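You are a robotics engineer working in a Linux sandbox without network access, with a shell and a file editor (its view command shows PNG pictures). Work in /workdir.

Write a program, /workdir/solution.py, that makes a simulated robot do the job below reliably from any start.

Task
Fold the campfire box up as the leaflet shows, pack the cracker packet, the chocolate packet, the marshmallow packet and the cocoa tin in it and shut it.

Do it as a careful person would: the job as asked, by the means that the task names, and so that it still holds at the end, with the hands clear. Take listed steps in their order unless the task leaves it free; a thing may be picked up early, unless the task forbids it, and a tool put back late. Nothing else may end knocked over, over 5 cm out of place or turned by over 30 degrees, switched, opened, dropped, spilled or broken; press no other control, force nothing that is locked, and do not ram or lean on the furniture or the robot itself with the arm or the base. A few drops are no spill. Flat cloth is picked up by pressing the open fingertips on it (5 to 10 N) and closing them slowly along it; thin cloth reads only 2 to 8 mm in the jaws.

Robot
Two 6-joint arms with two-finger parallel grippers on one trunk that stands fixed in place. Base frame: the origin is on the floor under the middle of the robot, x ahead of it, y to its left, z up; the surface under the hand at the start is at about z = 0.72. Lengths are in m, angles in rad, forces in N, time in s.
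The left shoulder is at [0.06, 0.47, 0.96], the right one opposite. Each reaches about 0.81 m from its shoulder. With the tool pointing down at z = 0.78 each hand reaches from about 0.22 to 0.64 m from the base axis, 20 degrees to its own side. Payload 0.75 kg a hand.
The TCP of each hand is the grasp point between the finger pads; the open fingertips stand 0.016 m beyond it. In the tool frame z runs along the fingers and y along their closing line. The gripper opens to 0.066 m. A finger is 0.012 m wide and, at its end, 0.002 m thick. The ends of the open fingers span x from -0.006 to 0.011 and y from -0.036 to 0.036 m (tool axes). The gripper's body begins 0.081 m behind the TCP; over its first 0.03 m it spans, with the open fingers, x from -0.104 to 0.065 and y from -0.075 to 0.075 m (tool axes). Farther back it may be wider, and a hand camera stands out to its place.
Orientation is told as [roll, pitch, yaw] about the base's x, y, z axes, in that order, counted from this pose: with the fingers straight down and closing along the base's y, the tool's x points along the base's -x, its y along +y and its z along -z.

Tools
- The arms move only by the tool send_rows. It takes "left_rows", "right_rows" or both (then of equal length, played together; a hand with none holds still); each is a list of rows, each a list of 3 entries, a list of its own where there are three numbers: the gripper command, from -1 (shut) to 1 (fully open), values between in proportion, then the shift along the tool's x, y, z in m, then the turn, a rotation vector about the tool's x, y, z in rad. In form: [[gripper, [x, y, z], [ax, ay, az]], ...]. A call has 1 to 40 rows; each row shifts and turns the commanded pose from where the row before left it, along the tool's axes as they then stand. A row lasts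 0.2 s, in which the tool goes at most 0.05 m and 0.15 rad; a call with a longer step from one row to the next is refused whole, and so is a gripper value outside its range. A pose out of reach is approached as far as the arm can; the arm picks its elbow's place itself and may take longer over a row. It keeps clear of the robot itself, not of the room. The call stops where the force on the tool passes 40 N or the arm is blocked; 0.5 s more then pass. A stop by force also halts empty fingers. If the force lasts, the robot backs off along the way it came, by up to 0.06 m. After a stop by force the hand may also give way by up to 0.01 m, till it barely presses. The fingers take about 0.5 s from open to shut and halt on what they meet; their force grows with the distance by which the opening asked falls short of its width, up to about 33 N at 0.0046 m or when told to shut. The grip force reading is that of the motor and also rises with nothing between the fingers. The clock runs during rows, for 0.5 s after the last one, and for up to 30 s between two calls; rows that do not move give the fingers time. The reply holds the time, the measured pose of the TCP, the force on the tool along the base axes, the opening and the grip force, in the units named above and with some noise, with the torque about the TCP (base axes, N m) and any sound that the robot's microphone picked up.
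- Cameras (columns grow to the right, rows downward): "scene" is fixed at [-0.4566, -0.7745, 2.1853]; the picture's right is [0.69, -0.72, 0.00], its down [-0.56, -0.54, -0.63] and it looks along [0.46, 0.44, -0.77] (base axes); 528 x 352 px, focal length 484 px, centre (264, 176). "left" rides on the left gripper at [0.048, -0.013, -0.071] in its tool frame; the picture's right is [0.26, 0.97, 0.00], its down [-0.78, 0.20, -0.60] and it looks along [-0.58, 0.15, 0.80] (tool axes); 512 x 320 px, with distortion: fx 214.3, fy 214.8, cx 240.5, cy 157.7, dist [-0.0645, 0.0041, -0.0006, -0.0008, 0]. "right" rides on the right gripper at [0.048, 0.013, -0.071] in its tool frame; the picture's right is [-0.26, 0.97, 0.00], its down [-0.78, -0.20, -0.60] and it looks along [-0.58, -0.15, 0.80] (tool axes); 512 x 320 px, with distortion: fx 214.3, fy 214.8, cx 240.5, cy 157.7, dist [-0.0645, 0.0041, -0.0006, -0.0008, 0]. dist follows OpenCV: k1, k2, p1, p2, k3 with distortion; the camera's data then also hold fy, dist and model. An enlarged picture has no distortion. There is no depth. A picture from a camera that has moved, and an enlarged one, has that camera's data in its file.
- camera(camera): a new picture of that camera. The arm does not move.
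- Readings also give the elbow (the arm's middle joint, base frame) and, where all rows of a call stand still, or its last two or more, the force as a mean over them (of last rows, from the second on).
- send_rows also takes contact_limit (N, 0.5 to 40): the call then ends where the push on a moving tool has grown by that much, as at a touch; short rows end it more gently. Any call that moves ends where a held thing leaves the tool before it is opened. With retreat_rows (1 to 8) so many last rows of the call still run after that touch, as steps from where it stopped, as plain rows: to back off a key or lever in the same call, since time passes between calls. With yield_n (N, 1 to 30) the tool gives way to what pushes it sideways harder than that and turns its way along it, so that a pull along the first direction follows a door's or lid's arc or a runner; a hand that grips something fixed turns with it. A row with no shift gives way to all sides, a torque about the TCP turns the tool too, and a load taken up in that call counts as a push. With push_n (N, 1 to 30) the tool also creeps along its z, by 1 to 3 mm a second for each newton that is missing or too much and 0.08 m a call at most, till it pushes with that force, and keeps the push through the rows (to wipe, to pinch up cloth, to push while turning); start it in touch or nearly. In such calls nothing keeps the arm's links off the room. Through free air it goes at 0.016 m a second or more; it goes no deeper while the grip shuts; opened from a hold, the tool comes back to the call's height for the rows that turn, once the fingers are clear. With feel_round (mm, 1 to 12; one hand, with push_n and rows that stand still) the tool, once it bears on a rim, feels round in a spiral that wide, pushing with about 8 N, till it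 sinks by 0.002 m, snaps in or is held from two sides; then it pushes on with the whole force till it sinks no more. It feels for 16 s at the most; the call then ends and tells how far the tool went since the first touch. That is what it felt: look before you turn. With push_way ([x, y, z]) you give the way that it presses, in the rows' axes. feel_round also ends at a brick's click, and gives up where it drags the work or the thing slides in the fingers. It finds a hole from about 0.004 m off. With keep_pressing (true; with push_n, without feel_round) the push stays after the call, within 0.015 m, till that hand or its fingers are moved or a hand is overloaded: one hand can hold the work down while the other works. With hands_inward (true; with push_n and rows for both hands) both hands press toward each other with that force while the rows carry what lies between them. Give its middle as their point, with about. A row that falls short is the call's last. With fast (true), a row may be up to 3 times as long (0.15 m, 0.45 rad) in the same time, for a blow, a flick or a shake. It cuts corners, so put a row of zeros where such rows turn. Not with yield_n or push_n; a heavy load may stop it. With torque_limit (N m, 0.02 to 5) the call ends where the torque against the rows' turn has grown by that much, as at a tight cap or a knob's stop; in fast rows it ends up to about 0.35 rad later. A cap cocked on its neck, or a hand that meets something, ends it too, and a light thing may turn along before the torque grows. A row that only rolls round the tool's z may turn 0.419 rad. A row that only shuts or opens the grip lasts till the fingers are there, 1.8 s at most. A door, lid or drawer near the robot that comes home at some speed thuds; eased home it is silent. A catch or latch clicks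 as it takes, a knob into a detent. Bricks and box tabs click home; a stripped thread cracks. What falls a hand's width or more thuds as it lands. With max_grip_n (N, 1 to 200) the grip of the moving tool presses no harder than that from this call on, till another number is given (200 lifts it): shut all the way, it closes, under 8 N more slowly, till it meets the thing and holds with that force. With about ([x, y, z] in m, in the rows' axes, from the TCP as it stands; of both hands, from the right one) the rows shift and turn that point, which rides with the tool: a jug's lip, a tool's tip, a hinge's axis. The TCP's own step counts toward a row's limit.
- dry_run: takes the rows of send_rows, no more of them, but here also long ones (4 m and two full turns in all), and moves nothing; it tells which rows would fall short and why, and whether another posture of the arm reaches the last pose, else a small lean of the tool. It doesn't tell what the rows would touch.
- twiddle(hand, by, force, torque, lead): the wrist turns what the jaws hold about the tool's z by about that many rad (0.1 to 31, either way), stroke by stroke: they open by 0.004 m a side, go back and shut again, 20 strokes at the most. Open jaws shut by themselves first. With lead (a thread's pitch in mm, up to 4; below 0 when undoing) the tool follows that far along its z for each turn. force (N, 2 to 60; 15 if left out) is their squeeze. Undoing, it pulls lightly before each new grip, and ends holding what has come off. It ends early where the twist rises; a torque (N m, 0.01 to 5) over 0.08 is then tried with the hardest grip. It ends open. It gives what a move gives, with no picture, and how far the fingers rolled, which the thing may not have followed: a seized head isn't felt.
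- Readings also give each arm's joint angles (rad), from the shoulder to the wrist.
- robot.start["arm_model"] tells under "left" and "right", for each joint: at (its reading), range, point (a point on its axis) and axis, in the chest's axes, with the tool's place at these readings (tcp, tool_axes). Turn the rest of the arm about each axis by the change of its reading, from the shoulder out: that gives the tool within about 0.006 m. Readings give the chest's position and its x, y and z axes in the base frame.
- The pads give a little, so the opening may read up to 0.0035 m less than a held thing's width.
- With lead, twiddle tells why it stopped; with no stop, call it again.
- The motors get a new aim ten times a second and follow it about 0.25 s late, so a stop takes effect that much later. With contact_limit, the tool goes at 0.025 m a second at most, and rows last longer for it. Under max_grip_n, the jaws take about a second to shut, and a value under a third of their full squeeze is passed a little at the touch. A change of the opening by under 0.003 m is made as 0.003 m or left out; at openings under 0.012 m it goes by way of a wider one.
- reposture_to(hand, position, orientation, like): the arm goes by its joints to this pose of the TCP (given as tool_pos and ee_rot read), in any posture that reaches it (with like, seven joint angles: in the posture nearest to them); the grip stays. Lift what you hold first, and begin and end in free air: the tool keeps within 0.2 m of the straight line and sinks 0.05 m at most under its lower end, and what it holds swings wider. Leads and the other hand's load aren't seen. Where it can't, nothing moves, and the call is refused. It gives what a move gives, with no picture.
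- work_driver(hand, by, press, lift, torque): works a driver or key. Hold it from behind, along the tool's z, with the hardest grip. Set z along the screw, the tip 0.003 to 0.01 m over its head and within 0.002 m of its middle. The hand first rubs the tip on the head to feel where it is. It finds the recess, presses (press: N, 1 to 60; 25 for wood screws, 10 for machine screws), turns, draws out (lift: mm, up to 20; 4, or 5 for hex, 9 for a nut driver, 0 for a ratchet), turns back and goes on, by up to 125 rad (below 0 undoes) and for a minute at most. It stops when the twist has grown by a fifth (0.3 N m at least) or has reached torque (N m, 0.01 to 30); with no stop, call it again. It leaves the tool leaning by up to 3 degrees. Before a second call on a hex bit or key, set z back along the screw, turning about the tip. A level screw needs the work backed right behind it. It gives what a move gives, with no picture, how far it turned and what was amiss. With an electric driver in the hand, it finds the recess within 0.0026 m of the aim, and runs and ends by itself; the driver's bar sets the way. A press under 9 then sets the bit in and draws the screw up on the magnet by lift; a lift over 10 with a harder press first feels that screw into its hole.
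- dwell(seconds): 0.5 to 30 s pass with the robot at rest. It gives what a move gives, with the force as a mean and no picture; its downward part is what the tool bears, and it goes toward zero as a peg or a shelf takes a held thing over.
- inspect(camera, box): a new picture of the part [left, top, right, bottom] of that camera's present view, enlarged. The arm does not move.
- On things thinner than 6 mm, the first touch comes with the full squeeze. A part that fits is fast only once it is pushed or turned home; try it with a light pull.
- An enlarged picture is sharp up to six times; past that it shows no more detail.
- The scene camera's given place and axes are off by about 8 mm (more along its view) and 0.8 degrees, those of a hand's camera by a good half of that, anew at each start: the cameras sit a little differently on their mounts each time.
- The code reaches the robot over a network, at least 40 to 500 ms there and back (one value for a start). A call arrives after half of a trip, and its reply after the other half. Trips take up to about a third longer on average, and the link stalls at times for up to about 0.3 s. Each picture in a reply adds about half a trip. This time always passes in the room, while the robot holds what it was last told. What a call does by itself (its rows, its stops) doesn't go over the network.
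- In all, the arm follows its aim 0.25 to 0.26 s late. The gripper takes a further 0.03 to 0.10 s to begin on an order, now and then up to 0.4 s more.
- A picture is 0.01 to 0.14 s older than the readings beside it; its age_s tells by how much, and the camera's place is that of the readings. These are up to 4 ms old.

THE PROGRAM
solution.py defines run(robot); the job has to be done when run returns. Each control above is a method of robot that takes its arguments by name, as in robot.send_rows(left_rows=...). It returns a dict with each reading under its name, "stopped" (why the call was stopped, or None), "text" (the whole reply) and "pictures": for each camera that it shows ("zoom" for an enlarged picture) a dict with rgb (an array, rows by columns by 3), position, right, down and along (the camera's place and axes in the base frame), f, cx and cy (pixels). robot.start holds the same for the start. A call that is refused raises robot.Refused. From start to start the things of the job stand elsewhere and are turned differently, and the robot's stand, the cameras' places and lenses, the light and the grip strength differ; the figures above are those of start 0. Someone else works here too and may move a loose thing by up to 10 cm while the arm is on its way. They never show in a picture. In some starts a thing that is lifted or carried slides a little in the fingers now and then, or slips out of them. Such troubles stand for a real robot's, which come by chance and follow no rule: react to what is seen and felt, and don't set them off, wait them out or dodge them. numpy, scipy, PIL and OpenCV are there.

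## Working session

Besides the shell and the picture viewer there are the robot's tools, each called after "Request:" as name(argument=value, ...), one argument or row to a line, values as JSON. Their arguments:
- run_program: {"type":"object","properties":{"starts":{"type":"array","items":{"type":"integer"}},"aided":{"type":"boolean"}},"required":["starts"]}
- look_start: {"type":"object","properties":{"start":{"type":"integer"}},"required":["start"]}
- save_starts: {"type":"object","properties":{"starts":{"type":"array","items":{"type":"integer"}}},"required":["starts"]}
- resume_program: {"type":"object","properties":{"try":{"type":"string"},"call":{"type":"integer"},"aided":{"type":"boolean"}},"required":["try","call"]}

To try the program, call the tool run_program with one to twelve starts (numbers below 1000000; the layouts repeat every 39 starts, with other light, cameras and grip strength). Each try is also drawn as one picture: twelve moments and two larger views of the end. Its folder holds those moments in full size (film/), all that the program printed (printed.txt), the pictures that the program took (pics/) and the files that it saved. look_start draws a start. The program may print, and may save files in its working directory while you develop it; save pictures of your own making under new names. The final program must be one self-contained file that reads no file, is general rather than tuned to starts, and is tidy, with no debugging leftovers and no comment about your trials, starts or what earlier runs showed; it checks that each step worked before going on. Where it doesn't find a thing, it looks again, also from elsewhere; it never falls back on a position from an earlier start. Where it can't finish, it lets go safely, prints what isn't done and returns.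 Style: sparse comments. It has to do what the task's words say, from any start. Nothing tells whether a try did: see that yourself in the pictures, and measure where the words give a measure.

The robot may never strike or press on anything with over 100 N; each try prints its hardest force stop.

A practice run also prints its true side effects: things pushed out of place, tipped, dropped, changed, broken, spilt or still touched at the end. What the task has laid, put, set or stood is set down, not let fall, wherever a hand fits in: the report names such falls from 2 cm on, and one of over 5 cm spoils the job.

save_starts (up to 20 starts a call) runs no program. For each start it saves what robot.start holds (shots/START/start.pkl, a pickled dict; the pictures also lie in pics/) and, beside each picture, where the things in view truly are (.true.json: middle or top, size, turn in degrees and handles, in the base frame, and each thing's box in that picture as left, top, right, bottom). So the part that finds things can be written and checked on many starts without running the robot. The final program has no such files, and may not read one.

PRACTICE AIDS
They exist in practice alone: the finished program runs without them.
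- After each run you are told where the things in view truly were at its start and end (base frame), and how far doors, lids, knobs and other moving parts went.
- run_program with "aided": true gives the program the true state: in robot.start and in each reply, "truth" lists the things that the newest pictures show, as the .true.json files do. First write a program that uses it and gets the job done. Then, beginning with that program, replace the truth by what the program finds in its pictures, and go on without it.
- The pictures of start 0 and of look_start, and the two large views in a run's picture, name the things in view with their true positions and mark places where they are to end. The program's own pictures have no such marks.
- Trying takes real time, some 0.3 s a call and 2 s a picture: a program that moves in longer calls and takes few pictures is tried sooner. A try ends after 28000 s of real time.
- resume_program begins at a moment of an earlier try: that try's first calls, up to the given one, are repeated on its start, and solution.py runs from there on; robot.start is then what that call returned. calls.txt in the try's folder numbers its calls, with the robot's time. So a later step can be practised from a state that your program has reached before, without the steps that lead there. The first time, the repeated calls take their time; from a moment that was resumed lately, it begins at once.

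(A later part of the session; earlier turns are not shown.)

```bash
cd /workdir
cat dev/exp95.py; cat src/g_rig.py; diff /tmp/src_bak_92/j_job.py src/j_job.py
```

```text
import sys,os; sys.path.insert(0,'/workdir/dev')
import H
from H import *
class Exp(Lever):
    yaw=0; inward=0
    def frame(self):
        o,out,_=super().frame(); out=rz(rad(self.yaw))@out
        return o,out,np.cross(out,UP)
    def pose(self,*a,**k):
        p=super().pose(*a,**k)
        return (*p[:3],p[3]-self.frame()[1]*self.inward)
def wing(j,c):
    n='campfire box %s lid wing'%('left' if c[1]<0 else 'right')
    return next((t['now'] for t in j.reply.get('truth',[]) if t['name']==n),np.nan)
def trial(j,c,press=23,S=12,lean=0,yaw=0,inward=0,lower=0,spare=0,steps=(0,2,4,6.5)):
    b=j.lever(c); l=Exp(j,b.arm,c,abs(b.at[1]),b.lean+lean,b.flip); l.at=b.at; l.yaw=yaw
    l.plan(42,0,150,0,spare); l.press=press; arm=l.arm
    j.alone(arm); j.travel(arm,*l.pose(l.heel,30,0,66)[:3],clear=0.04)
    j.sighted(arm,None,drift=0.004)
    l.go(l.pose(l.heel,30,0,66),step=0.02); l.seat(); z0=l.finger(1)[1]
    for _ in range(4):
        o=arm.opening; l.move(l.roll,o-4*(arm.squeeze<3)); j.grip(arm,o-7.5,min(S,6) if lower else S)
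        if arm.opening>o-4.5 and arm.squeeze>3: break
    if lower:
        l.move(l.roll-lower,arm.opening); j.grip(arm,arm.opening-7.5,S)
    l.inward=inward
    if inward: l.move(l.roll,arm.opening)
    st='heel %.1f toe %.1f dz %.1f rise %.1f S%.0f Fz%.0f |'%(l.finger()[0],l.finger(1)[0],l.finger()[1]-l.finger(1)[1],l.finger(1)[1]-z0,arm.squeeze,arm.force[2])
    a0=wing(j,c); o=arm.opening
    for r in steps:
        l.move(r,o-0.3); st+=' %.1f(S%.0f,%.0f,h%.1f)'%(wing(j,c),arm.squeeze,arm.force[2],l.finger()[0])
        if arm.opening<o-4: break
    l.inward=0; l.let_go()
    return 'a0 %.1f '%a0+st
V=[dict(S=7),dict(S=12),dict(S=17),dict(S=12,press=30),dict(S=17,press=30),dict(S=22,press=30),dict(S=12,lower=0.8),dict(S=12,yaw=5),dict(S=12,yaw=-5),
   dict(S=12,lean=4),dict(S=12,lean=-4),dict(S=12,inward=4),dict(S=12,inward=-4),dict(S=12,spare=5),dict(S=12,steps=(6.5,)),dict(S=12)]
def run(robot):
    j=start(robot); guard(lambda:job(j))
def job(j):
    j.attempt(Job.survey); j.attempt(Job.make_room)
    j.shift(j.station(-0.05),2)
    for c in (('wing',-1),('wing',1)):
        for v in V:
            try: print('EXP',c[1],v,trial(j,c,**v))
            except Stopped as e: print('EXP',c[1],v,repr(e)); j.let_go()
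            except Failed as e: print('EXP',c[1],v,repr(e)); j.let_go()
class Stopped(Failed):
    pass


class Slipped(Stopped):
    pass


class Rig:
    def __init__(self, robot):
        self.robot, self.world, self.reply = robot, World(), robot.start
        self.arms = {hand: Arm(hand, robot.start, self.world) for hand in HANDS}
        self.gain = {camera: np.ones(3) for camera in (None, *HANDS)}
        self.scene = View(robot.start['pictures']['scene'], self.gain[None])
        self.unsure, self.out, self.clicks = set(self.arms.values()), set(), 0

    def take(self, reply):
        self.reply = reply
        self.clicks += reply['text'].partition('heard:')[2].split('\n')[0].count('click')
        for arm in self.arms.values():
            arm.read(reply)

    def other(self, arm):
        return self.arms[HANDS[arm.name == 'left']]

    def vet(self, paths):
        for k in range(len(next(iter(paths.values()))) - 1, -1, -2):
            poses = [paths[hand][k][:3] if hand in paths else (*arm.pose(), arm.grip) for hand, arm in self.arms.items()]
            if gap(*poses) < 0.003:
                raise Failed('the hands would meet')
        for hand, path in paths.items():
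            q = self.arms[hand].aim
            for p, R, _, _ in path:
                q = self.arms[hand].solve(p, R, q)
                if (q < LOW).any() or (q > HIGH).any():
                    raise Failed(f'the {hand} arm cannot reach that far')

    def go(self, moves, step=0.03, turn=0.09, **options):
        """Plays {arm: waypoints}; a waypoint is (tip, axes, grip, push), where None or nothing keeps the last."""
        paths = {arm.name: arm.path(points, step, turn) for arm, points in moves.items()}
        count = max(map(len, paths.values()))
        paths = {hand: path + path[-1:] * (count - len(path)) for hand, path in paths.items()}
        self.vet(paths)
        for first in range(0, count, 40):
            self.send(moves, {f'{hand}_rows': self.arms[hand].rows(path[first:first + 40]) for hand, path in paths.items()}, options)

    def send(self, arms, rows, options):
        try:
            self.take(self.robot.send_rows(**rows, **options))
            trouble = self.reply['stopped'] or ('out of reach' in self.reply['text'] and 'out of reach')
        except self.robot.Refused as refusal:
            trouble = str(refusal)
        if trouble:
            for arm in arms:
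                arm.sync(arm.q.copy())
            self.unsure |= set(arms)
            if 'held thing' not in trouble:
                raise Stopped(trouble)
            for arm in set(self.arms.values()) - set(arms):
                self.bear_down(arm)
            raise Slipped(trouble)

    def bear_down(self, arm):
        """A hand that holds the box down gives way at the other's stop, so its push is built up again."""
        for _ in range(4):
            if arm.push[2] < -8 and arm.force[2] < 1 - arm.push[2]:
                self.unsure.add(arm)
                self.go({arm: [(arm.pose(arm.aim)[0] - UP * 0.003,)]})

    def grip(self, arm, opening, most=200):
        arm.grip = jaws(opening)
        self.send([arm], {f'{arm.name}_rows': [[arm.grip, [0, 0, 0], [0, 0, 0]]]}, {'max_grip_n': most})

    def trace(self, moves, most=0.012, persist=True, limit=np.inf, **options):
        """Goes through the poses one by one, leading each arm by as much as its load holds it back."""
        lead = dict.fromkeys(moves, FREE)
        for poses in zip(*moves.values()):
            with suppress(*[Slipped] * persist):
                self.go({arm: [(pose[0] + lead[arm], *pose[1:])] for arm, pose in zip(moves, poses)}, 0.008, **options)
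            for arm, pose in zip(moves, poses):
                lead[arm] = np.clip(lead[arm] + 0.7 * (pose[0] - arm.pose()[0]), -most, most)
                if np.linalg.norm(arm.force) > limit:
                    raise Stopped('something is in the way')

    def reset(self, arm):
        """Makes the commanded pose known again; the hand has to be in free air."""
        p, R = arm.kin.fk(arm.q)
        q = arm.q
        with suppress(self.robot.Refused):
            self.take(self.robot.reposture_to(hand=arm.name, position=(p - TIP * R[:, 2]).tolist(),
                                              orientation=Rotation.from_matrix(R @ DOWN_AXES).as_euler('xyz').tolist(),
                                              like=np.insert(q * arm.sign, 2, 0).tolist()))
            arm.way = np.clip(arm.way + (arm.q - q) / 0.002, -1, 1)
            arm.sync(q)
            self.unsure.discard(arm)

    def above(self, arm, p, R, grip, clear):
        p = p + UP * max(0, TABLE + clear - hand_points(p, R, grip)[:, 2].min())
        inward = unit((arm.kin.S - p) * [1, 1, 0])
        options = [p + inward * d for d in (0, 0.02, 0.04, 0.07, 0.1)]
        return max(options, key=lambda o: min(arm.room([(o, R, grip)]), 0.05))

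    def travel(self, arm, p, R, grip=None, clear=0.11):
        """Up till the hand clears this height, over by the joints, and down."""
        grip = arm.grip if grip is None else grip
        self.out.add(arm)
        here, axes = arm.pose(arm.aim)
        points = [(self.above(arm, here, axes, arm.grip, clear), axes, None, FREE)]
        if arm in self.unsure:
            self.go({arm: points})
            self.reset(arm)
        for aside in (0, 0.08, 0.16, None):
            if aside is None:
                raise Failed('no way past the other hand')
            route, via = list(points), self.above(arm, p + (0, aside * arm.side, 0), R, grip, clear)
            a, b = arm.solve(*points[0][:2], arm.aim), arm.solve(via, R)
            for q in np.linspace(a, b, int(np.abs(b - a).max() / 0.07) + 2)[1:]:
                tip, axes = arm.pose(q)
                route.append((tip + UP * max(0, TABLE + clear - hand_points(tip, axes, grip)[:, 2].min()), axes, grip))
            route += [(self.above(arm, p, R, grip, clear), R), (p, R)]
            other = self.other(arm)
            if min(gap(pose, (*other.pose(), other.grip)) for pose in arm.path(route, 0.04, 0.12)[2:]) > 0.008:
                break
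        self.go({arm: route}, 0.04, 0.12)
        if np.linalg.norm(arm.pose()[0] - p) > 0.009:
            self.reset(arm)
            self.go({arm: [(p + UP * 0.01, R), (p, R)]}, 0.01)

    def parking(self, arm):
        """A pose off the work where the arm hides the least of the table from the scene camera."""
        spots = np.mgrid[0.27:0.58:0.05, -0.4:0.41:0.05, TABLE:TABLE + 0.1].reshape(3, -1).T
        rays, options = unit(spots - self.scene.eye), []
        for x, y, z in ((0.32, 0.47, 0.93), (0.3, 0.58, 0.93), (0.45, 0.55, 0.93), (0.52, 0.53, 0.93), (0.07, 0.2, 0.95)):
            p = np.array([x, y * arm.side, z])
            out = unit((p - arm.kin.S) * [1, 1, 0])
            R = frame(out * 0.3 - UP, -out)
            joints = np.vstack([arm.kin.chain(arm.solve(p, R))[2][1:4], p]) - self.scene.eye
            links = np.vstack([np.linspace(a, b, 8) for a, b in zip(joints, joints[1:])])
            hidden = np.linalg.norm(np.cross(links[:, None], rays), axis=2).min(0) < 0.06
            options.append((hidden @ (0.5 - np.abs(spots[:, 1])) + 0.5 * (x < 0.2) + x, p, R))
        return min(options, key=lambda o: o[0])[1:]

    def park(self, arm, clear=0.11):
        self.travel(arm, *self.parking(arm), None, clear)
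        self.out.discard(arm)

    def park_all(self):
        for arm in [arm for arm in self.arms.values() if arm in self.out]:
            self.park(arm)

    def alone(self, arm):
        if self.other(arm) in self.out:
            self.park(self.other(arm))

    def withdraw(self, arm, wider=0, by=0.05):
        p, R = arm.pose()
        self.go({arm: [(p, R, jaws(arm.opening + wider), FREE), (p + unit(UP - 2 * R[:, 2]) * by,)]}, 0.015)

    def look(self, arm):
        picture, mount = self.robot.camera(camera=arm.name)['pictures'][arm.name], self.world.mount
        view = View(picture, self.gain[arm.name], arm.name, arm.q)
        if arm.name not in mount:
            offset, turn, misfit = find_mount(view, *arm.kin.fk(arm.q), arm.opening / 1000)
            if misfit > 0.8:
                return None
            mount[arm.name] = offset, turn
        fingers = hand_shape(round(arm.opening))[0][4:] + (TIP_X, 0, 0)
        view.mask([np.maximum(corners(box), (-1, -1, -0.07)) for box in fingers], mount[arm.name])
        return view

    def overview(self, centre, radius):
        camera = self.world.camera(self.scene)
        uv, r = self.scene.project(centre, camera), radius * self.scene.f / np.linalg.norm(centre - camera[0])
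        size = np.array(self.scene.rgb.shape[1::-1])
        box = np.r_[np.clip(uv - r, 0, size - 20), np.clip(uv + r, 20, size)].astype(int).tolist()
        view = View(self.robot.inspect(camera='scene', box=box)['pictures']['zoom'], self.gain[None])
        cube = corners([[-0.04] * 3, [0.04] * 3])
        for arm in self.arms.values():
            (p, R), joints = arm.pose(), arm.kin.chain(arm.q)[2][1:4]
            view.mask([np.vstack([a + cube, b + cube]) for a, b in zip(joints, joints[1:])]
                      + [corners(box) @ R.T + p for box in hand_shape(round(arm.opening))[0]], self.world.camera(view))
        return view
29c29,30
<         world, angles, drift, ease, spare, before = self.world, [self.world.angle(crease)], 0.003, 0, 0, -np.inf
---
>         world, angles, drift, before = self.world, [self.world.angle(crease)], 0.003, -np.inf
>         ease = spare = rest = shifted = 0
42c43,44
<             if self.shift(station, 2):
---
>             shifted = not shifted and self.shift(station, 2)
>             if shifted:
44c46,48
<             spare, before = (spare + 2) % 6 if angle < min(before + 2, 45) else spare, angle
---
>             # From above, a flat panel can pass for a half-raised one.
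>             stuck, before = angle < min(before + 2, 55), angle
>             rest, spare = 0 if angle < 12 or stuck and rest else angle, (spare + 2 * stuck) % 6
46,48c50,52
<                 lever.plan(width, angle, top, ease, spare)
<                 lever.go(lever.pose(lever.heel, 30 if angle < 5 else 55, 0, 66), step=0.02)
<                 likely, drift = lever.work(torque, squeeze), 0.008
---
>                 lever.plan(width, rest, top, ease, spare)
>                 lever.go(lever.pose(lever.heel, 30 if angle < 12 else 55, 0, 66), step=0.02)
>                 likely, drift = max(angle, lever.work(torque, squeeze)), 0.008
52c56
<             angles = [likely, *np.arange(max(0, angle - 4), likely + 15, 12)]
---
>             angles = [likely, *np.arange(0 if angle < 55 else angle - 4, likely + 15, 12)]
61c65
<         world = self.world
---
>         world, shove = self.world, {-1: 0, 1: 0}
88c92,93
<             far = way + s.frame()[1] * 0.0007 * z * max(0, np.tan(rad(90 - world.angle(('side', s.way[0])))))
---
>             side, out = s.way[0], s.frame()[1]
>             far = way + out * (shove[side] + 0.0007 * z * max(0, np.tan(rad(90 - world.angle(('side', side))))))
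94a100,101
>             if np.linalg.norm(way[:2]) < 0.04:
>                 shove[side] = np.clip(shove[side] + 0.7 * (start + way - world['box']) @ out, -0.02, 0.025)
248,249c255,256
<         """Bears on the front wall's top from outside, clear of the lid's swing."""
<         pose = lambda s, z, push=(0, 0): s.pose(-3.5, z, -38, 0, 0, push=push)
---
>         """Bears on the front wall's top with the upper finger, which keeps the hand clear of the flap's swing."""
>         pose = lambda s, z, push=(0, 0): s.pose(-3.5, z, -38, 62, push=push)
288c295
<         self.trace({holder.arm: [holder.pose(u, z, -38, 0, 0) for u, z in ((-3.5, 54), (-3.5, 59), (4, 63), (30, 70))]})
---
>         self.trace({holder.arm: [holder.pose(u, z, -38, 62) for u, z in ((-3.5, 54), (-3.5, 59), (4, 63), (30, 70))]})
```

```bash
cd /workdir; cat src/m_job.py; cat src/z_run.py; cat dev/flat.py; ls runs 2>/dev/null | tail -5; ls
```

```text
class Job(Packer):
    def make_room(self):
        world = self.world
        start, sides, middle = world['box'], self.station(-0.115), self.station(-0.01)
        start[2] = sides[2] + wrap(start[2] - sides[2])
        blank = lambda places: cKDTree(np.vstack([edge_points(pose_panels(place, ()))[::3, :2] for place in places]))
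        keep_off = [(blank([*np.linspace(start, sides, 12), (DRAG_X, *start[1:])]), 0.02),
                    (blank(np.linspace(sides, middle, 6)), 0.05)]
        for _ in range(3):
            for name in ITEMS:
                self.clear_away(name, keep_off)

    def raise_sides(self):
        sides, station = sorted(SIDES, key=lambda side: self.world.way(side[1], 0)[0]), self.station(-0.115)

        def awkwardness(side):
            try:
                return abs(self.lever(side).lean) + 10 * sides.index(side)
            except Failed:
                return np.inf

        self.shift(station, 2)
        self.fold(min(sides, key=awkwardness), 50, station)
        for side in sides:
            self.fold(side, 83, station)

    def tuck_ears(self):
        for end, kind in ((-1, 'front ear'), (1, 'back ear')):
            ears = [(kind, -1), (kind, 1)]
            for _ in range(4):
                for ear in ears:
                    if self.world.angle(ear) < 45:
                        self.shift(self.station(-0.01), 2)
                        self.tuck(ear)
                view = self.overlook(end)
                self.world.follow(view, 0.003, least=0.7)
                for ear in ears:
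                    if not self.vacant(view, ear, 0.4, **{kind: -4}):
                        self.world.expect(ear, 0, 15)
                if all(self.world.angle(ear) > 45 for ear in ears):
                    break
            else:
                raise Failed(f'a {kind} stands out')

    def front_stands(self):
        world, view = self.world, self.overlook(-1)
        standing, sprung = (90, 82, 98), [(3, 5, 8), (37, 3, 11), (52, 25, 25), (52, 50, 35), (52, 35, 60)]
        world.choose(self.whole_box(), 'box', [partial(world.suppose, FRONT, state, 7, drift)
                                               for state in (standing, *sprung) for drift in (0.004, 0.02)])
        world.suppose(FRONT, standing, 2)
        if self.vacant(view, 'front', 0.65, front=50):
            return True
        if not world.follow(view, 0.005, FRONT, sprung, 7):
            world.suppose(FRONT, (52, 40, 50), 12)
        return False

    def lock_front(self):
        for _ in range(4):
            if not (self.clicks and self.world.angle('front') > 80):
                self.shift(self.station(-0.01), 2)
                try:
                    self.roll_in()
                except Stopped:
                    self.let_go()
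            if self.front_stands():
                self.latch()
                if self.clicks:
                    return self.world.suppose(FRONT, (90, 90, 89), 0)
                self.front_stands()
        raise Failed('the tabs do not click home')

    def crease_lid(self):
        self.fold('flap', 48, self.station(-0.01))
        for side in (-1, 1):
            self.fold(('wing', side), 88, self.station(-0.01))

    def fill(self):
        world, station = self.world, self.station(-0.01)
        self.shift(station)
        for name in SLOTS:
            self.pack(name, station)
        self.park_all()
        view = self.whole_box()
        if world.follow(view, 0.003):
            self.take_stock(view)
        if not all(self.packed(name, 2) for name in SLOTS):
            raise Failed('the things do not lie clear of the lid')

    def is_shut(self):
        world, flap = self.world, min(self.world.angle('flap'), 60)
        states = [(89, 92, 87)] + [(*state, flap) for state in ((0, 0), (14, 0), (35, 8), (52, 25), (52, 42), (72, 52), (85, 70))]
        seen = lambda view: any(world.follow(view, drift, LID, states, 6, 0.88) for drift in (0.004, 0.025))
        fold = lambda: world.angle('back') + world.angle('lid')
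        self.park_all()
        sure = seen(self.whole_box())
        if not sure or fold() > 150:
            sure |= seen(self.look_from(*self.lookouts(world.point(0, -150))[0]))
            self.park_all()
        if not sure:
            raise Failed('cannot make out the lid')
        return fold() > 174

    def shut(self):
        world = self.world
        if self.is_shut():
            return
        self.shift(self.station(-0.01), 2)
        self.park_all()
        others = [name for name in PANELS if name not in ('lid', 'flap')]
        holder = self.steady(np.vstack([self.obstacles(*others, back=90, lid=angle) for angle in range(30, 66, 5)]))
        if world.angle('back') < 8:
            self.raise_lid()
        self.tuck_flap(self.lay_lid(holder))
        if not self.is_shut():
            raise Failed('the lid does not stay shut')

    def let_go(self):
        """Takes both hands off the work."""
        for arm in list(self.out):
            with suppress(Failed):
                self.grip(arm, arm.opening + 10)
            with suppress(Failed):
                self.withdraw(arm)
        for arm in list(self.out) * 2:
            with suppress(Failed):
                if arm in self.out:
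                    self.park(arm)

    def attempt(self, step):
        """Tries a step up to four times; gives what went wrong the last time, if anything."""
        for _ in range(4):
            try:
                return step(self)
            except Exception as error:
                trouble = error
                if not isinstance(error, Failed): import traceback; print(traceback.format_exc())  # dev
                print('NOTE trouble', step.__name__, repr(error))  # dev
            self.let_go()
            with suppress(Failed):
                self.sighted(None, drift=0.008)
        return trouble


STEPS = {'finding the things': Job.survey, 'making room': Job.make_room, 'raising the sides': Job.raise_sides,
         'turning the ears in': Job.tuck_ears, 'locking the front wall': Job.lock_front,
         'creasing the wings and the flap': Job.crease_lid, 'packing': Job.fill, 'shutting the lid': Job.shut}
def run(robot):
    job = Job(robot)
    for done, step in enumerate(STEPS.values()):
        trouble = job.attempt(step)
        if trouble:
            print(f'Stopped: {trouble}. Not done: {", ".join(list(STEPS)[done:])}.')
            return
    print('The box is folded, packed and shut.')
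import re,sys,glob,collections,numpy as np
rows=[]
for d in sorted(glob.glob('runs/08[1-9]_*/out.txt')+glob.glob('runs/09*/out.txt')):
    L=open(d).read().split('\n'); i=0; step=0
    while i<len(L):
        l=L[i]
        if l.startswith('CHECKPOINT'): step=l.split()[1]
        m=re.search(r' seat (\w) A\[(\S+) (\S+) (\S+)\] B',l)
        if m and float(m[4])<-2 and 'seat' not in L[i-1]:
            j=i; blk=[]
            while j<len(L) and 'VIEW' not in L[j]: blk.append(L[j]); j+=1
            ang=lambda s:dict((k,float(v)) for k,v in re.findall(r' (\w+)=(-?\d+)',s))
            keys={'make_room':['ls','rs'],'lock_front':['llw','rlw','lf'],'tuck_ears':['wt']}.get(step,[])
            a0=ang(blk[0]); pre=None; first=None
            for k,b in enumerate(blk):
                m2=re.search(r' move \w A\[(\S+) (\S+) (\S+)\]',b)
                if m2 and float(m2[3])>5: pre=blk[k-1]; first=b; break
            if pre and keys:
                g=re.search(r'A\[(\S+) (\S+)\] B\[(\S+) (\S+)\] o(\S+) S(\d+) Fz(\S+)',pre)
                ks=[k for k in keys if a0.get(k,0)<6]
                top=max([ang(b).get(k,0) for b in blk for k in ks if ang(b).get(k,0)<80]+[0])
                tz=min(float(re.search(r'B\[\S+ (\S+)\]',b)[1]) for b in blk if ' seat ' in b)
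                F=re.search(r'F\[(\S+) (\S+) (\S+)\]',first)
                if g: rows.append((d.split('/')[1],step,float(g[1]),float(g[3]),float(g[4])-tz,float(g[2])-float(g[4]),int(g[6]),float(g[7]),float(F[1]),top,m[1]))
            i=j
        i+=1
import pickle; pickle.dump(rows,open('/tmp/flat.pkl','wb'))
for step in ('make_room','lock_front'):
    R=[r for r in rows if r[1]==step]; A=np.array([r[2:10] for r in R]); ok=A[:,-1]>=22
    print(step,len(R),ok.mean().round(2))
    for name,col,bins in (('heel',0,[-30,-20,-17,-14,-12,-10,-8,0]),('toe u',1,[0,38,40,41,42,43,48,49,50,51,52,60]),('toe z',2,[-2,0.3,0.6,0.9,1.3,2,5]),('dz',3,[-3,1,1.8,2.2,2.6,3,6]),('S',4,[0,6,10,12,14,16,18,30]),('Fz',5,[0,18,21,23,25,40]),('Fu',6,[-20,0,3,6,9,12,30])):
        print('  ',name,' '.join('[%g:%g) %d/%d'%(a,b,ok[(A[:,col]>=a)&(A[:,col]<b)].sum(),((A[:,col]>=a)&(A[:,col]<b)).sum()) for a,b in zip(bins,bins[1:]) if ((A[:,col]>=a)&(A[:,col]<b)).any()))
    c=collections.defaultdict(list)
    for r in R: c[r[0]].append(int(r[9]))
    print('  ',{k[1:].replace('_start',':'):v for k,v in c.items() if len(v)>3+(step=='lock_front')*2})
094_start417
094_start418
095_start396
095_start405
095_start414
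dev
pics
runs
shots
solution.py
src
start0
```

```bash
cd /workdir; ls -d 09[2-3]_start403 runs/09[2-3]_*403 2>/dev/null; ls runs/093_start403; cat dev/fs; cat dev/st; cat src/i_scout.py
```

```text
runs/092_start403
runs/093_start403
calls.txt
film
film.png
pics
printed.txt
solution.py
#!/bin/bash
# dev/fs RUN_startS first last : log lines with back, lid and flap only
awk -v a=$2 -v b=$3 '{ if (match($0,/^#[0-9]+/)) n=substr($0,2,RLENGTH-1)+0; if (n>=a && n<=b) print }' runs/$1/out.txt | sed -E 's/ e\[[^]]*\]//g; s/ (lbe|rbe|lfe|rfe|fw|iw|wt|front|top|inner|ls|rs|llw|rlw|lw|rw)=[-0-9]+//g; s/ T-?[0-9.]+//; s/ S0//; s/^(#[0-9]+) [0-9]+ /\1 /' | cut -c1-${4:-170}
#!/bin/bash
for d in runs/$1_*; do echo -n "${d#runs/}: "; grep -E "NOTE (trouble|GAVE)|CHECKPOINT|Error" $d/out.txt | sed -E 's/CHECKPOINT //; s/NOTE //' | cut -c1-110 | tr '\n' ';'; echo; done
class Scout(Rig):
    def survey(self):
        world = self.world
        self.out = set(self.arms.values())
        self.locate('box')
        self.balance(self.whole_box())
        self.lidward = 1 if world.way(0, 1)[1] > 0 else -1
        self.lid_arm, self.front_arm = [self.arms[hand] for hand in HANDS[::self.lidward]]
        for arm in self.arms.values():
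            self.calibrate(arm)
            view = self.look_from(*self.lookouts(np.array([0.4, 0.45 * arm.side]))[0], clear=0.15)
            for name in ITEMS:
                if view and not world[name].any():
                    world.find(view, name)
            self.park(arm)
        world.see(self.whole_box())
        self.locate('leaflet', *[name for name in ITEMS if not world[name].any()])

    def calibrate(self, arm):
        """Views of the blank from several attitudes tell the errors of the arm and its camera."""
        good = 0
        for yaw, lean, height in ((0, 15, 0.15), (70, 0, 0.11), (-60, 25, 0.11), (0, 0, 0.08), (35, 30, 0.09)):
            options = []
            for y in range(0, 200, 40):
                spot = self.world.point(0, 140 + y if arm is self.lid_arm else -y) + UP * height
                spot[0] = np.clip(spot[0], 0.33, 0.43)
                out = unit((spot - arm.kin.S) * [1, 1, 0])
                for more in (0, 12, -12):
                    pose = spot, tilted(out, lean + more, rz(rad(yaw)) @ -out), 1
                    options.append((y / 4000 + abs(more) / 500, arm, [pose], pose))
            self.travel(arm, *roomiest(options), clear=0.07)
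            view = self.look(arm)
            if view and self.world.see(view):
                good += 1
                self.balance(view, 1 / good)
        if good < 3:
            raise Failed(f'the {arm.name} camera does not make out the blank')

    def balance(self, view, weight=1.0):
        """Takes the camera's colour cast from how the flat card shows."""
        points = np.array([self.world.point(x, y) for x in range(-70, 71, 10) for y in range(-170, 290, 10)])
        rgb = sample(view.rgb, view.project(points, self.world.camera(view)))
        red, blue, _ = hues(rgb[looks_like('box', rgb)])
        if len(red) > 50:
            self.gain[view.hand] *= np.exp(weight * np.array([0.22 - np.median(red), 0, -0.32 - np.median(blue)]))
        print('NOTE gain', view.hand, len(red), self.gain[view.hand].round(2))  # dev

    def lookouts(self, place):
        """Arms and poses for a view from above, those that show this place best first."""
        options = [(arm, np.array([x, y * arm.side, 1.0]), R, 1) for arm in self.arms.values()
                   for x, y, R in ((0.24, 0.4, DOWN_AXES), (0.38, 0.44, DOWN_AXES), (0.54, 0.38, DOWN_AXES),
                                   (0.25, 0.18, ry(0.15) @ DOWN_AXES), (0.44, 0.2, DOWN_AXES))]
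        return sorted(options, key=lambda o: np.linalg.norm(o[1][:2] + (0.12, 0) - place[:2]))

    def look_from(self, arm, *pose, clear=0.27):
        self.alone(arm)
        self.travel(arm, *pose, clear=clear)
        return self.look(arm)

    def whole_box(self):
        return self.overview(self.world.point(0, 75), 0.33)

    def locate(self, *things):
        """Looks with the scene camera, and for what that doesn't show with the hands' cameras."""
        world = self.world
        self.park_all()
        view = self.overview(np.array([0.4, 0, TABLE]), 0.45 if things == ('box',) else 0.6)
        missing = [thing for thing in things if not world.find(view, thing)]
        if things == ('box',) and not missing:
            world.see(self.whole_box())
        last = missing[-1] in world.at and world[missing[-1]].any() if missing else False
        for lookout in self.lookouts(world[missing[-1]] if last else np.array([0.5, 0.0])):
            if not missing:
                return
            view = self.look_from(*lookout)
            missing = [thing for thing in missing if view is None or not world.find(view, thing)]
        if set(missing) - {'leaflet'}:
            raise Failed('cannot find the ' + ', '.join(missing))

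    def sighted(self, arm, crease=None, angles=(None,), drift=0.003):
        """Looks for the box with the hand's camera, then the scene's; False if it is not where the hand was sent for."""
        world, expected, creases = self.world, self.world['box'], [crease] * (crease is not None)
        for look in (lambda: self.look(arm), self.whole_box)[arm is None:]:
            view = look()
            for spread, least in ((drift, 0.88), (0.02, 0.85), (0.04, 0.8)):
                if world.choose(view, 'box', [partial(world.suppose, creases, [a], 6, spread) for a in angles], least):
                    if view.hand and spread > 0.01 and world.refutes(self.whole_box()):
                        break
                    return (np.abs(world['box'] - expected) < (0.015, 0.015, 0.08)).all()
        self.locate('box')
        return False

    def confirm(self, arm, drift=0.003):
        if not self.sighted(arm, drift=drift):
            raise Failed('the box has moved')

    def overlook(self, end):
        """A view along the box from above its front (-1) or its back (1)."""
        arm, way = (self.lid_arm, self.front_arm)[end < 0], self.world.way(0, -end)
        poses = [(lean, (self.world.point(0, end * (125 - 2 * lean), 170), tilted(way, lean, -way), -1)) for lean in (0, -10, 10, 20)]
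        return self.look_from(arm, *roomiest([(abs(lean) / 500, arm, [pose], pose) for lean, pose in poses]), clear=0.12)

    def vacant(self, view, panel, most, **angles):
        """Whether at most this share of card shows where the panel would be if the creases stood at these angles."""
        world, camera = self.world, self.world.camera(view)
        folds = [rad(angles.get(kind_of(crease), world.angle(crease))) for crease in CREASES]
        solid, p, R = dict(zip(PANELS, pose_panels(world['box'], folds)))[panel]
        uv = view.project(np.vstack([solid.points * k + solid.points.mean(0) * (1 - k) for k in (0.9, 0.7, 0.4)]) @ R.T + p, camera)
        near = [covered(world.solids('box'), camera[0], view.rays(uv + d, camera)) for d in product((-3, 3), repeat=2)]
        rgb = sample(view.rgb, uv)[~np.any(near, 0)]
        print('NOTE vacant', panel, (rgb.max(1) > 32).sum(), looks_like('table', rgb).sum(), looks_like('box', rgb).sum())  # dev
        return looks_like('box', rgb).sum() <= most * (rgb.max(1) > 32).sum()

    def obstacles(self, *but, **angles):
        """Points on all that stands up from the table."""
        world = self.world
        folds = [rad(angles.get(crease, world.angle(crease))) for crease in CREASES]
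        solids = [*zip(PANELS, pose_panels(world['box'], folds)), *[(name, *world.solids(name)) for name in ITEMS]]
        points = np.vstack([edge_points([solid for name, solid in solids if name not in but]), world.leaflet])
        return points[points[:, 2] > TABLE + 0.012]
```

```bash
cd /workdir; cat runs/093_start403/printed.txt | sed -E 's/ e\[[^]]*\]//g; s/ (lbe|rbe|lfe|rfe|fw|iw|wt|front|top|inner|ls|rs|llw|rlw|lw|rw)=[-0-9]+//g; s/ T-?[0-9.]+//; s/ S0//' | cut -c1-170 | head -90; wc -l runs/093_start403/calls.txt runs/092_start403/calls.txt; tail -5 runs/092_start403/printed.txt; cat src/e_world.py
```

```text
left_tool_pos [0.4065, 0.0615, 0.7919]
left_ee_rot [-0.805, 0.038, 0.035]
left_ft_force [4.7, -0.7, 11.5]
left_torque [-0.43, 0.24, -0.12]
left_opening 0.066
left_finger_force 0.4
left_joint angles [0.651, 0.688, 0.0, 1.726, 1.337, 0.632, -0.401]
left_elbow [0.2481, 0.327, 1.1539]
right_tool_pos [0.4077, -0.0994, 0.7854]
right_ee_rot [0.695, 0.008, -0.003]
right_ft_force [1.5, 0.7, 11.7]
right_torque [0.01, 0.05, 0.03]
right_opening 0.0
right_finger_force 25.5
right_joint angles [0.607, 0.642, 0.0, 1.78, 1.154, 0.616, -0.332]
right_elbow [0.2469, -0.34, 1.1651]
{'name': 'campfire box', 'centre': [0.399, -0.017, 0.721], 'yaw': 0.0, 'tilt': 0, 'foot_top_z': [0.72, 0.723]}
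{'name': 'campfire box back wall', 'centre': [0.399, 0.07, 0.747], 'moves': 'turns', 'axis': [1.0, 0.0, 0.0], 'pivot': [0.399, 0.07, 0.721], 'now': 90.5, 'shut_open': [90
{'name': 'campfire box lid', 'centre': [0.399, 0.003, 0.819], 'moves': 'turns', 'axis': [1.0, 0.0, 0.0], 'pivot': [0.399, 0.069, 0.771], 'now': 53.5, 'shut_open': [90.0, 
{'name': 'campfire box lid flap', 'centre': [0.399, -0.077, 0.882], 'handles': [[0.399, -0.086, 0.892]], 'moves': 'turns', 'axis': [1.0, 0.0, 0.0], 'pivot': [0.399, -0.06
  948 runs/093_start403/calls.txt
 1116 runs/092_start403/calls.txt
 2064 total
Stopped: something is in the way. Not done: shutting the lid.
class World:
    """A Kalman filter over the errors of arms and cameras, the places of things and the creases' angles."""

    def __init__(self):
        arm = [0.025, 0.007, 0.008, 0.045, 0.045, 0.04, 0.005, 0.003, 0.003, 0.006, 0.006, 0.003]
        sigmas = {'left': arm, 'right': arm, 'scene': [0.01] * 3 + [0.012] * 3, 'jitter': [0] * 6, 'box': [0] * 3}
        sigmas.update({name: [0] for name in CREASES})
        sigmas.update({name: [0] * 3 for name in ITEMS})
        ends = np.cumsum([len(s) for s in sigmas.values()])
        self.at = {name: np.arange(end - len(s), end) for (name, s), end in zip(sigmas.items(), ends)}
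        self.x, self.P = np.zeros(ends[-1]), np.diag(np.concatenate(list(sigmas.values())) ** 2)
        self.kin, self.mount, self.level = {}, {}, {}
        self.table, self.leaflet, self.leaflet_score = np.array([[0.4, 0]] * 2), np.zeros((0, 3)), 0.004

    def __getitem__(self, name):
        return self.x[self.at[name]]

    def guess(self, name, value, sigma):
        i = self.at[name]
        self.x[i], self.P[i], self.P[:, i] = value, 0, 0
        self.blur(name, sigma)

    def blur(self, name, sigma):
        self.P[self.at[name], self.at[name]] += np.square(sigma)

    def sigma(self, name):
        return np.sqrt(self.P[self.at[name], self.at[name]])

    def angle(self, crease):
        return float(np.degrees(self[crease][0]))

    def expect(self, crease, degrees, sigma=5):
        self.guess(crease, rad(degrees), rad(sigma))

    def suppose(self, creases, angles, sigma, drift=0.0):
        self.blur('box', np.multiply([1, 1, 4], drift))
        for crease, angle in zip(creases, angles):
            self.expect(crease, angle, sigma)

    def point(self, x, y, z=0):
        return np.r_[self['box'][:2], TABLE] + self.way(x, y, z) / 1000

    def way(self, x, y, z=0):
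        return rz(self['box'][2]) @ [x, y, z]

    def camera(self, view, x=None):
        x = self.x if x is None else x
        error, jitter = x[self.at[view.hand or 'scene']], x[self.at['jitter']]
        if view.hand is None:
            return view.eye + error[:3], rv(error[3:]) @ view.axes
        p, R = self.kin[view.hand].true(view.q, error)
        Q = R @ rv(error[9:] + jitter[3:])
        offset, turn = self.mount[view.hand]
        return p - TIP_X * R[:, 0] + jitter[:3] + Q @ offset, Q @ turn

    def solids(self, thing, x=None):
        x = self.x if x is None else x
        place = x[self.at[thing]]
        if thing == 'box':
            return pose_panels(place, [x[self.at[name][0]] for name in CREASES])
        return [(ITEMS[thing].solid, np.r_[place[:2], TABLE + self.level.get(thing, 0)], rz(place[2]))]

    def match(self, view, thing):
        """The state that this view suggests, its covariance, the points matched and those in sight."""
        self.guess('jitter', 0, [0.0004] * 3 + [0.002] * 3 if view.hand else 0)
        names = [view.hand or 'scene', 'jitter', thing] + (CREASES if thing == 'box' else [])
        i = np.concatenate([self.at[name] for name in names])
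        i = i[self.P[i, i] > 1e-12]

        def scene(part):
            x = self.x.copy()
            x[i] = part
            return self.camera(view, x), self.solids(thing, x)

        before = self.P[np.ix_(i, i)]
        screens = [solid for other in ('box', *self.level) if thing not in ('box', other) for solid in self.solids(other)]
        mean, cov, count, sight = fit(view, scene, self.x[i], before, card_edges if thing == 'box' else item_edges, screens)
        gain = np.linalg.solve(before + 1e-14 * np.eye(len(i)), self.P[i]).T
        return self.x + gain @ (mean - self.x[i]), self.P - gain @ (before - cov) @ gain.T, count, sight

    def choose(self, view, thing, suppositions, least=0.75):
        """Keeps the supposition that the view bears out best, if it bears out any."""
        kept, tries = (self.x, self.P), []
        for suppose in suppositions:
            self.x, self.P = kept[0].copy(), kept[1].copy()
            suppose()
            tries.append(self.match(view, thing))
        x, P, count, sight = max(tries, key=lambda t: t[2] ** 3 / t[3] ** 2)
        good = count >= 20 and count > least * sight
        self.x, self.P = (x, (P + P.T) / 2) if good else kept
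        return good

    def refutes(self, view):
        """Whether the view shows that the box is not where it is thought to be."""
        kept = self.P.copy()
        self.suppose((), (), 0, 0.004)
        count, sight = self.match(view, 'box')[2:]
        self.P = kept
        print('NOTE refutes', count, sight)  # dev
        return sight >= 20 and count < 0.7 * sight

    def see(self, view, thing='box'):
        return self.choose(view, thing, [lambda: None])

    def follow(self, view, drift, creases=(), states=((),), sigma=6, least=0.8):
        """Finds the box again after it may have slid, with these creases near one of these states."""
        return any(self.choose(view, 'box', [partial(self.suppose, creases, state, sigma, spread) for state in states], least)
                   for spread in (drift, 3 * drift))

    def plan_view(self, view, height=0.0):
        """The picture laid onto a level plane over the table, cell by cell of GRID."""
        camera = self.camera(view)
        cells = np.dstack([GRID, np.full(GRID.shape[:2], TABLE + height)])
        return sample(view.rgb, view.project(cells, camera))

    def find(self, view, thing):
        """Searches the whole table; a thing that lies on the card is taken to be that much higher."""
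        blue = looks_like('table', self.plan_view(view)).astype('u1')
        seen = GRID[cv2.morphologyEx(blue, cv2.MORPH_OPEN, np.ones((7, 7), 'u1')) > 0]
        self.table = np.array([np.vstack([seen, self.table]).min(0), np.vstack([seen, self.table]).max(0)])
        return self.find_box(view) if thing == 'box' else self.find_leaflet(view) if thing == 'leaflet' else self.find_item(view, thing)

    def find_box(self, view):
        sight, angles = np.array([0.4, 0, TABLE]) - self.camera(view)[0], [self[name][0] for name in CREASES]

        def outlines(yaw):
            panels = [solid.outline @ R[:, :2].T + p for solid, p, R in pose_panels(np.array([0, 0, yaw]), angles)]
            return [panel[:, :2] - (panel[:, 2:] - TABLE) * sight[:2] / sight[2] for panel in panels]

        plan = self.plan_view(view)
        found = scan(looks_like('box', plan) * 1.0 - looks_like('table', plan), outlines, range(0, 360, 3), 100)
        best = found[0][1]
        turned = next(place for _, place in found if np.cos(place[2] - best[2]) < 0)
        return self.choose(view, 'box', [lambda p=p, k=k: self.guess('box', p, np.multiply([0.03, 0.03, 0.08], k))
                                         for p, k in ((best, 0.4), (best, 1), (turned, 0.4))])

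    def find_item(self, view, name):
        item, plan = ITEMS[name], self.plan_view(view, ITEMS[name].height)
        within = ((GRID > self.table[0] - 0.02) & (GRID < self.table[1] + 0.02)).all(-1)
        own = cv2.morphologyEx(looks_like(name, plan).astype('u1'), cv2.MORPH_CLOSE, np.ones((3, 3), 'u1')) * within
        ground = (looks_like('table', plan) | looks_like('box', plan)) * (1 - own) * (cv2.blur(own * 1.0, (7, 7)) > 0.1)
        score, place = scan(own - 0.3 * ground, lambda yaw: [item.solid.outline @ rz(yaw)[:2, :2].T],
                            range(0, 1 if item.round else 180, 10), 22)[0]
        top = item.solid.points * (0.8, 0.8, 0) @ rz(place[2]).T + np.r_[place[:2], TABLE + item.height]
        if score < 0.45 * item.length * item.width or sample(view.rgb, view.project(top, self.camera(view))).any(1).mean() < 0.65:
            return False
        self.level[name] = CARD * covered(self.solids('box'), np.r_[place[:2], 1], -UP[None])[0]
        turns, spread = (0, np.pi / 2)[:1 + (0 < item.length - item.width < 0.01)], [0.008, 0.008, 0.2 * (not item.round)]
        return self.choose(view, name, [lambda t=t: self.guess(name, place + (0, 0, t), spread) for t in turns], 0.6)

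    def find_leaflet(self, view):
        """The leaflet leans back from the line where it meets the table."""
        plan, foot = self.plan_view(view), np.array(both([(0.213, 0), (0.213, 0.024)]))[:, ::-1]
        score, place = scan(looks_like('leaflet', plan) * 1.0 - looks_like('table', plan), lambda yaw: [foot @ rz(yaw)[:2, :2].T],
                            range(-26, 27, 2), 64, 0.5, (np.abs(GRID - (0.66, 0)) < (0.15, 0.28)).all(-1))[0]
        if score > self.leaflet_score:
            y, z = np.mgrid[-0.22:0.221:0.02, 0.01:0.275:0.02].reshape(2, -1)
            points = np.vstack([np.c_[0.15 * z, y, z], np.c_[0.7 * z, y, 0 * z]])
            self.leaflet, self.leaflet_score = points @ rz(place[2]).T + np.r_[place[:2], TABLE], score
        return score > 0.008


def scan(evidence, outlines, yaws, size, surround=1.5, where=True):
    """For each yaw, the score and the place where the outlines cover most evidence and have least round them."""
    evidence, found = np.pad(evidence.astype('f4'), size), []
    for yaw in rad(yaws):
        shape = np.zeros((2 * size + 1,) * 2, 'u1')
        for outline in outlines(yaw):
            cv2.fillConvexPoly(shape, np.int32((outline / CELL + size + 0.5)[:, ::-1]), 1)
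        ring = cv2.dilate(shape, np.ones((9, 9), 'u1')) - shape
        score = cv2.matchTemplate(evidence, (shape - surround * ring).astype('f4'), cv2.TM_CCORR) * where
        found.append((score.max() * CELL ** 2, np.r_[GRID[np.unravel_index(score.argmax(), score.shape)], yaw]))
    return sorted(found, key=lambda f: -f[0])


CELL = 0.004
GRID = np.mgrid[0.1:0.92:CELL, -0.72:0.72:CELL].transpose(1, 2, 0)
```

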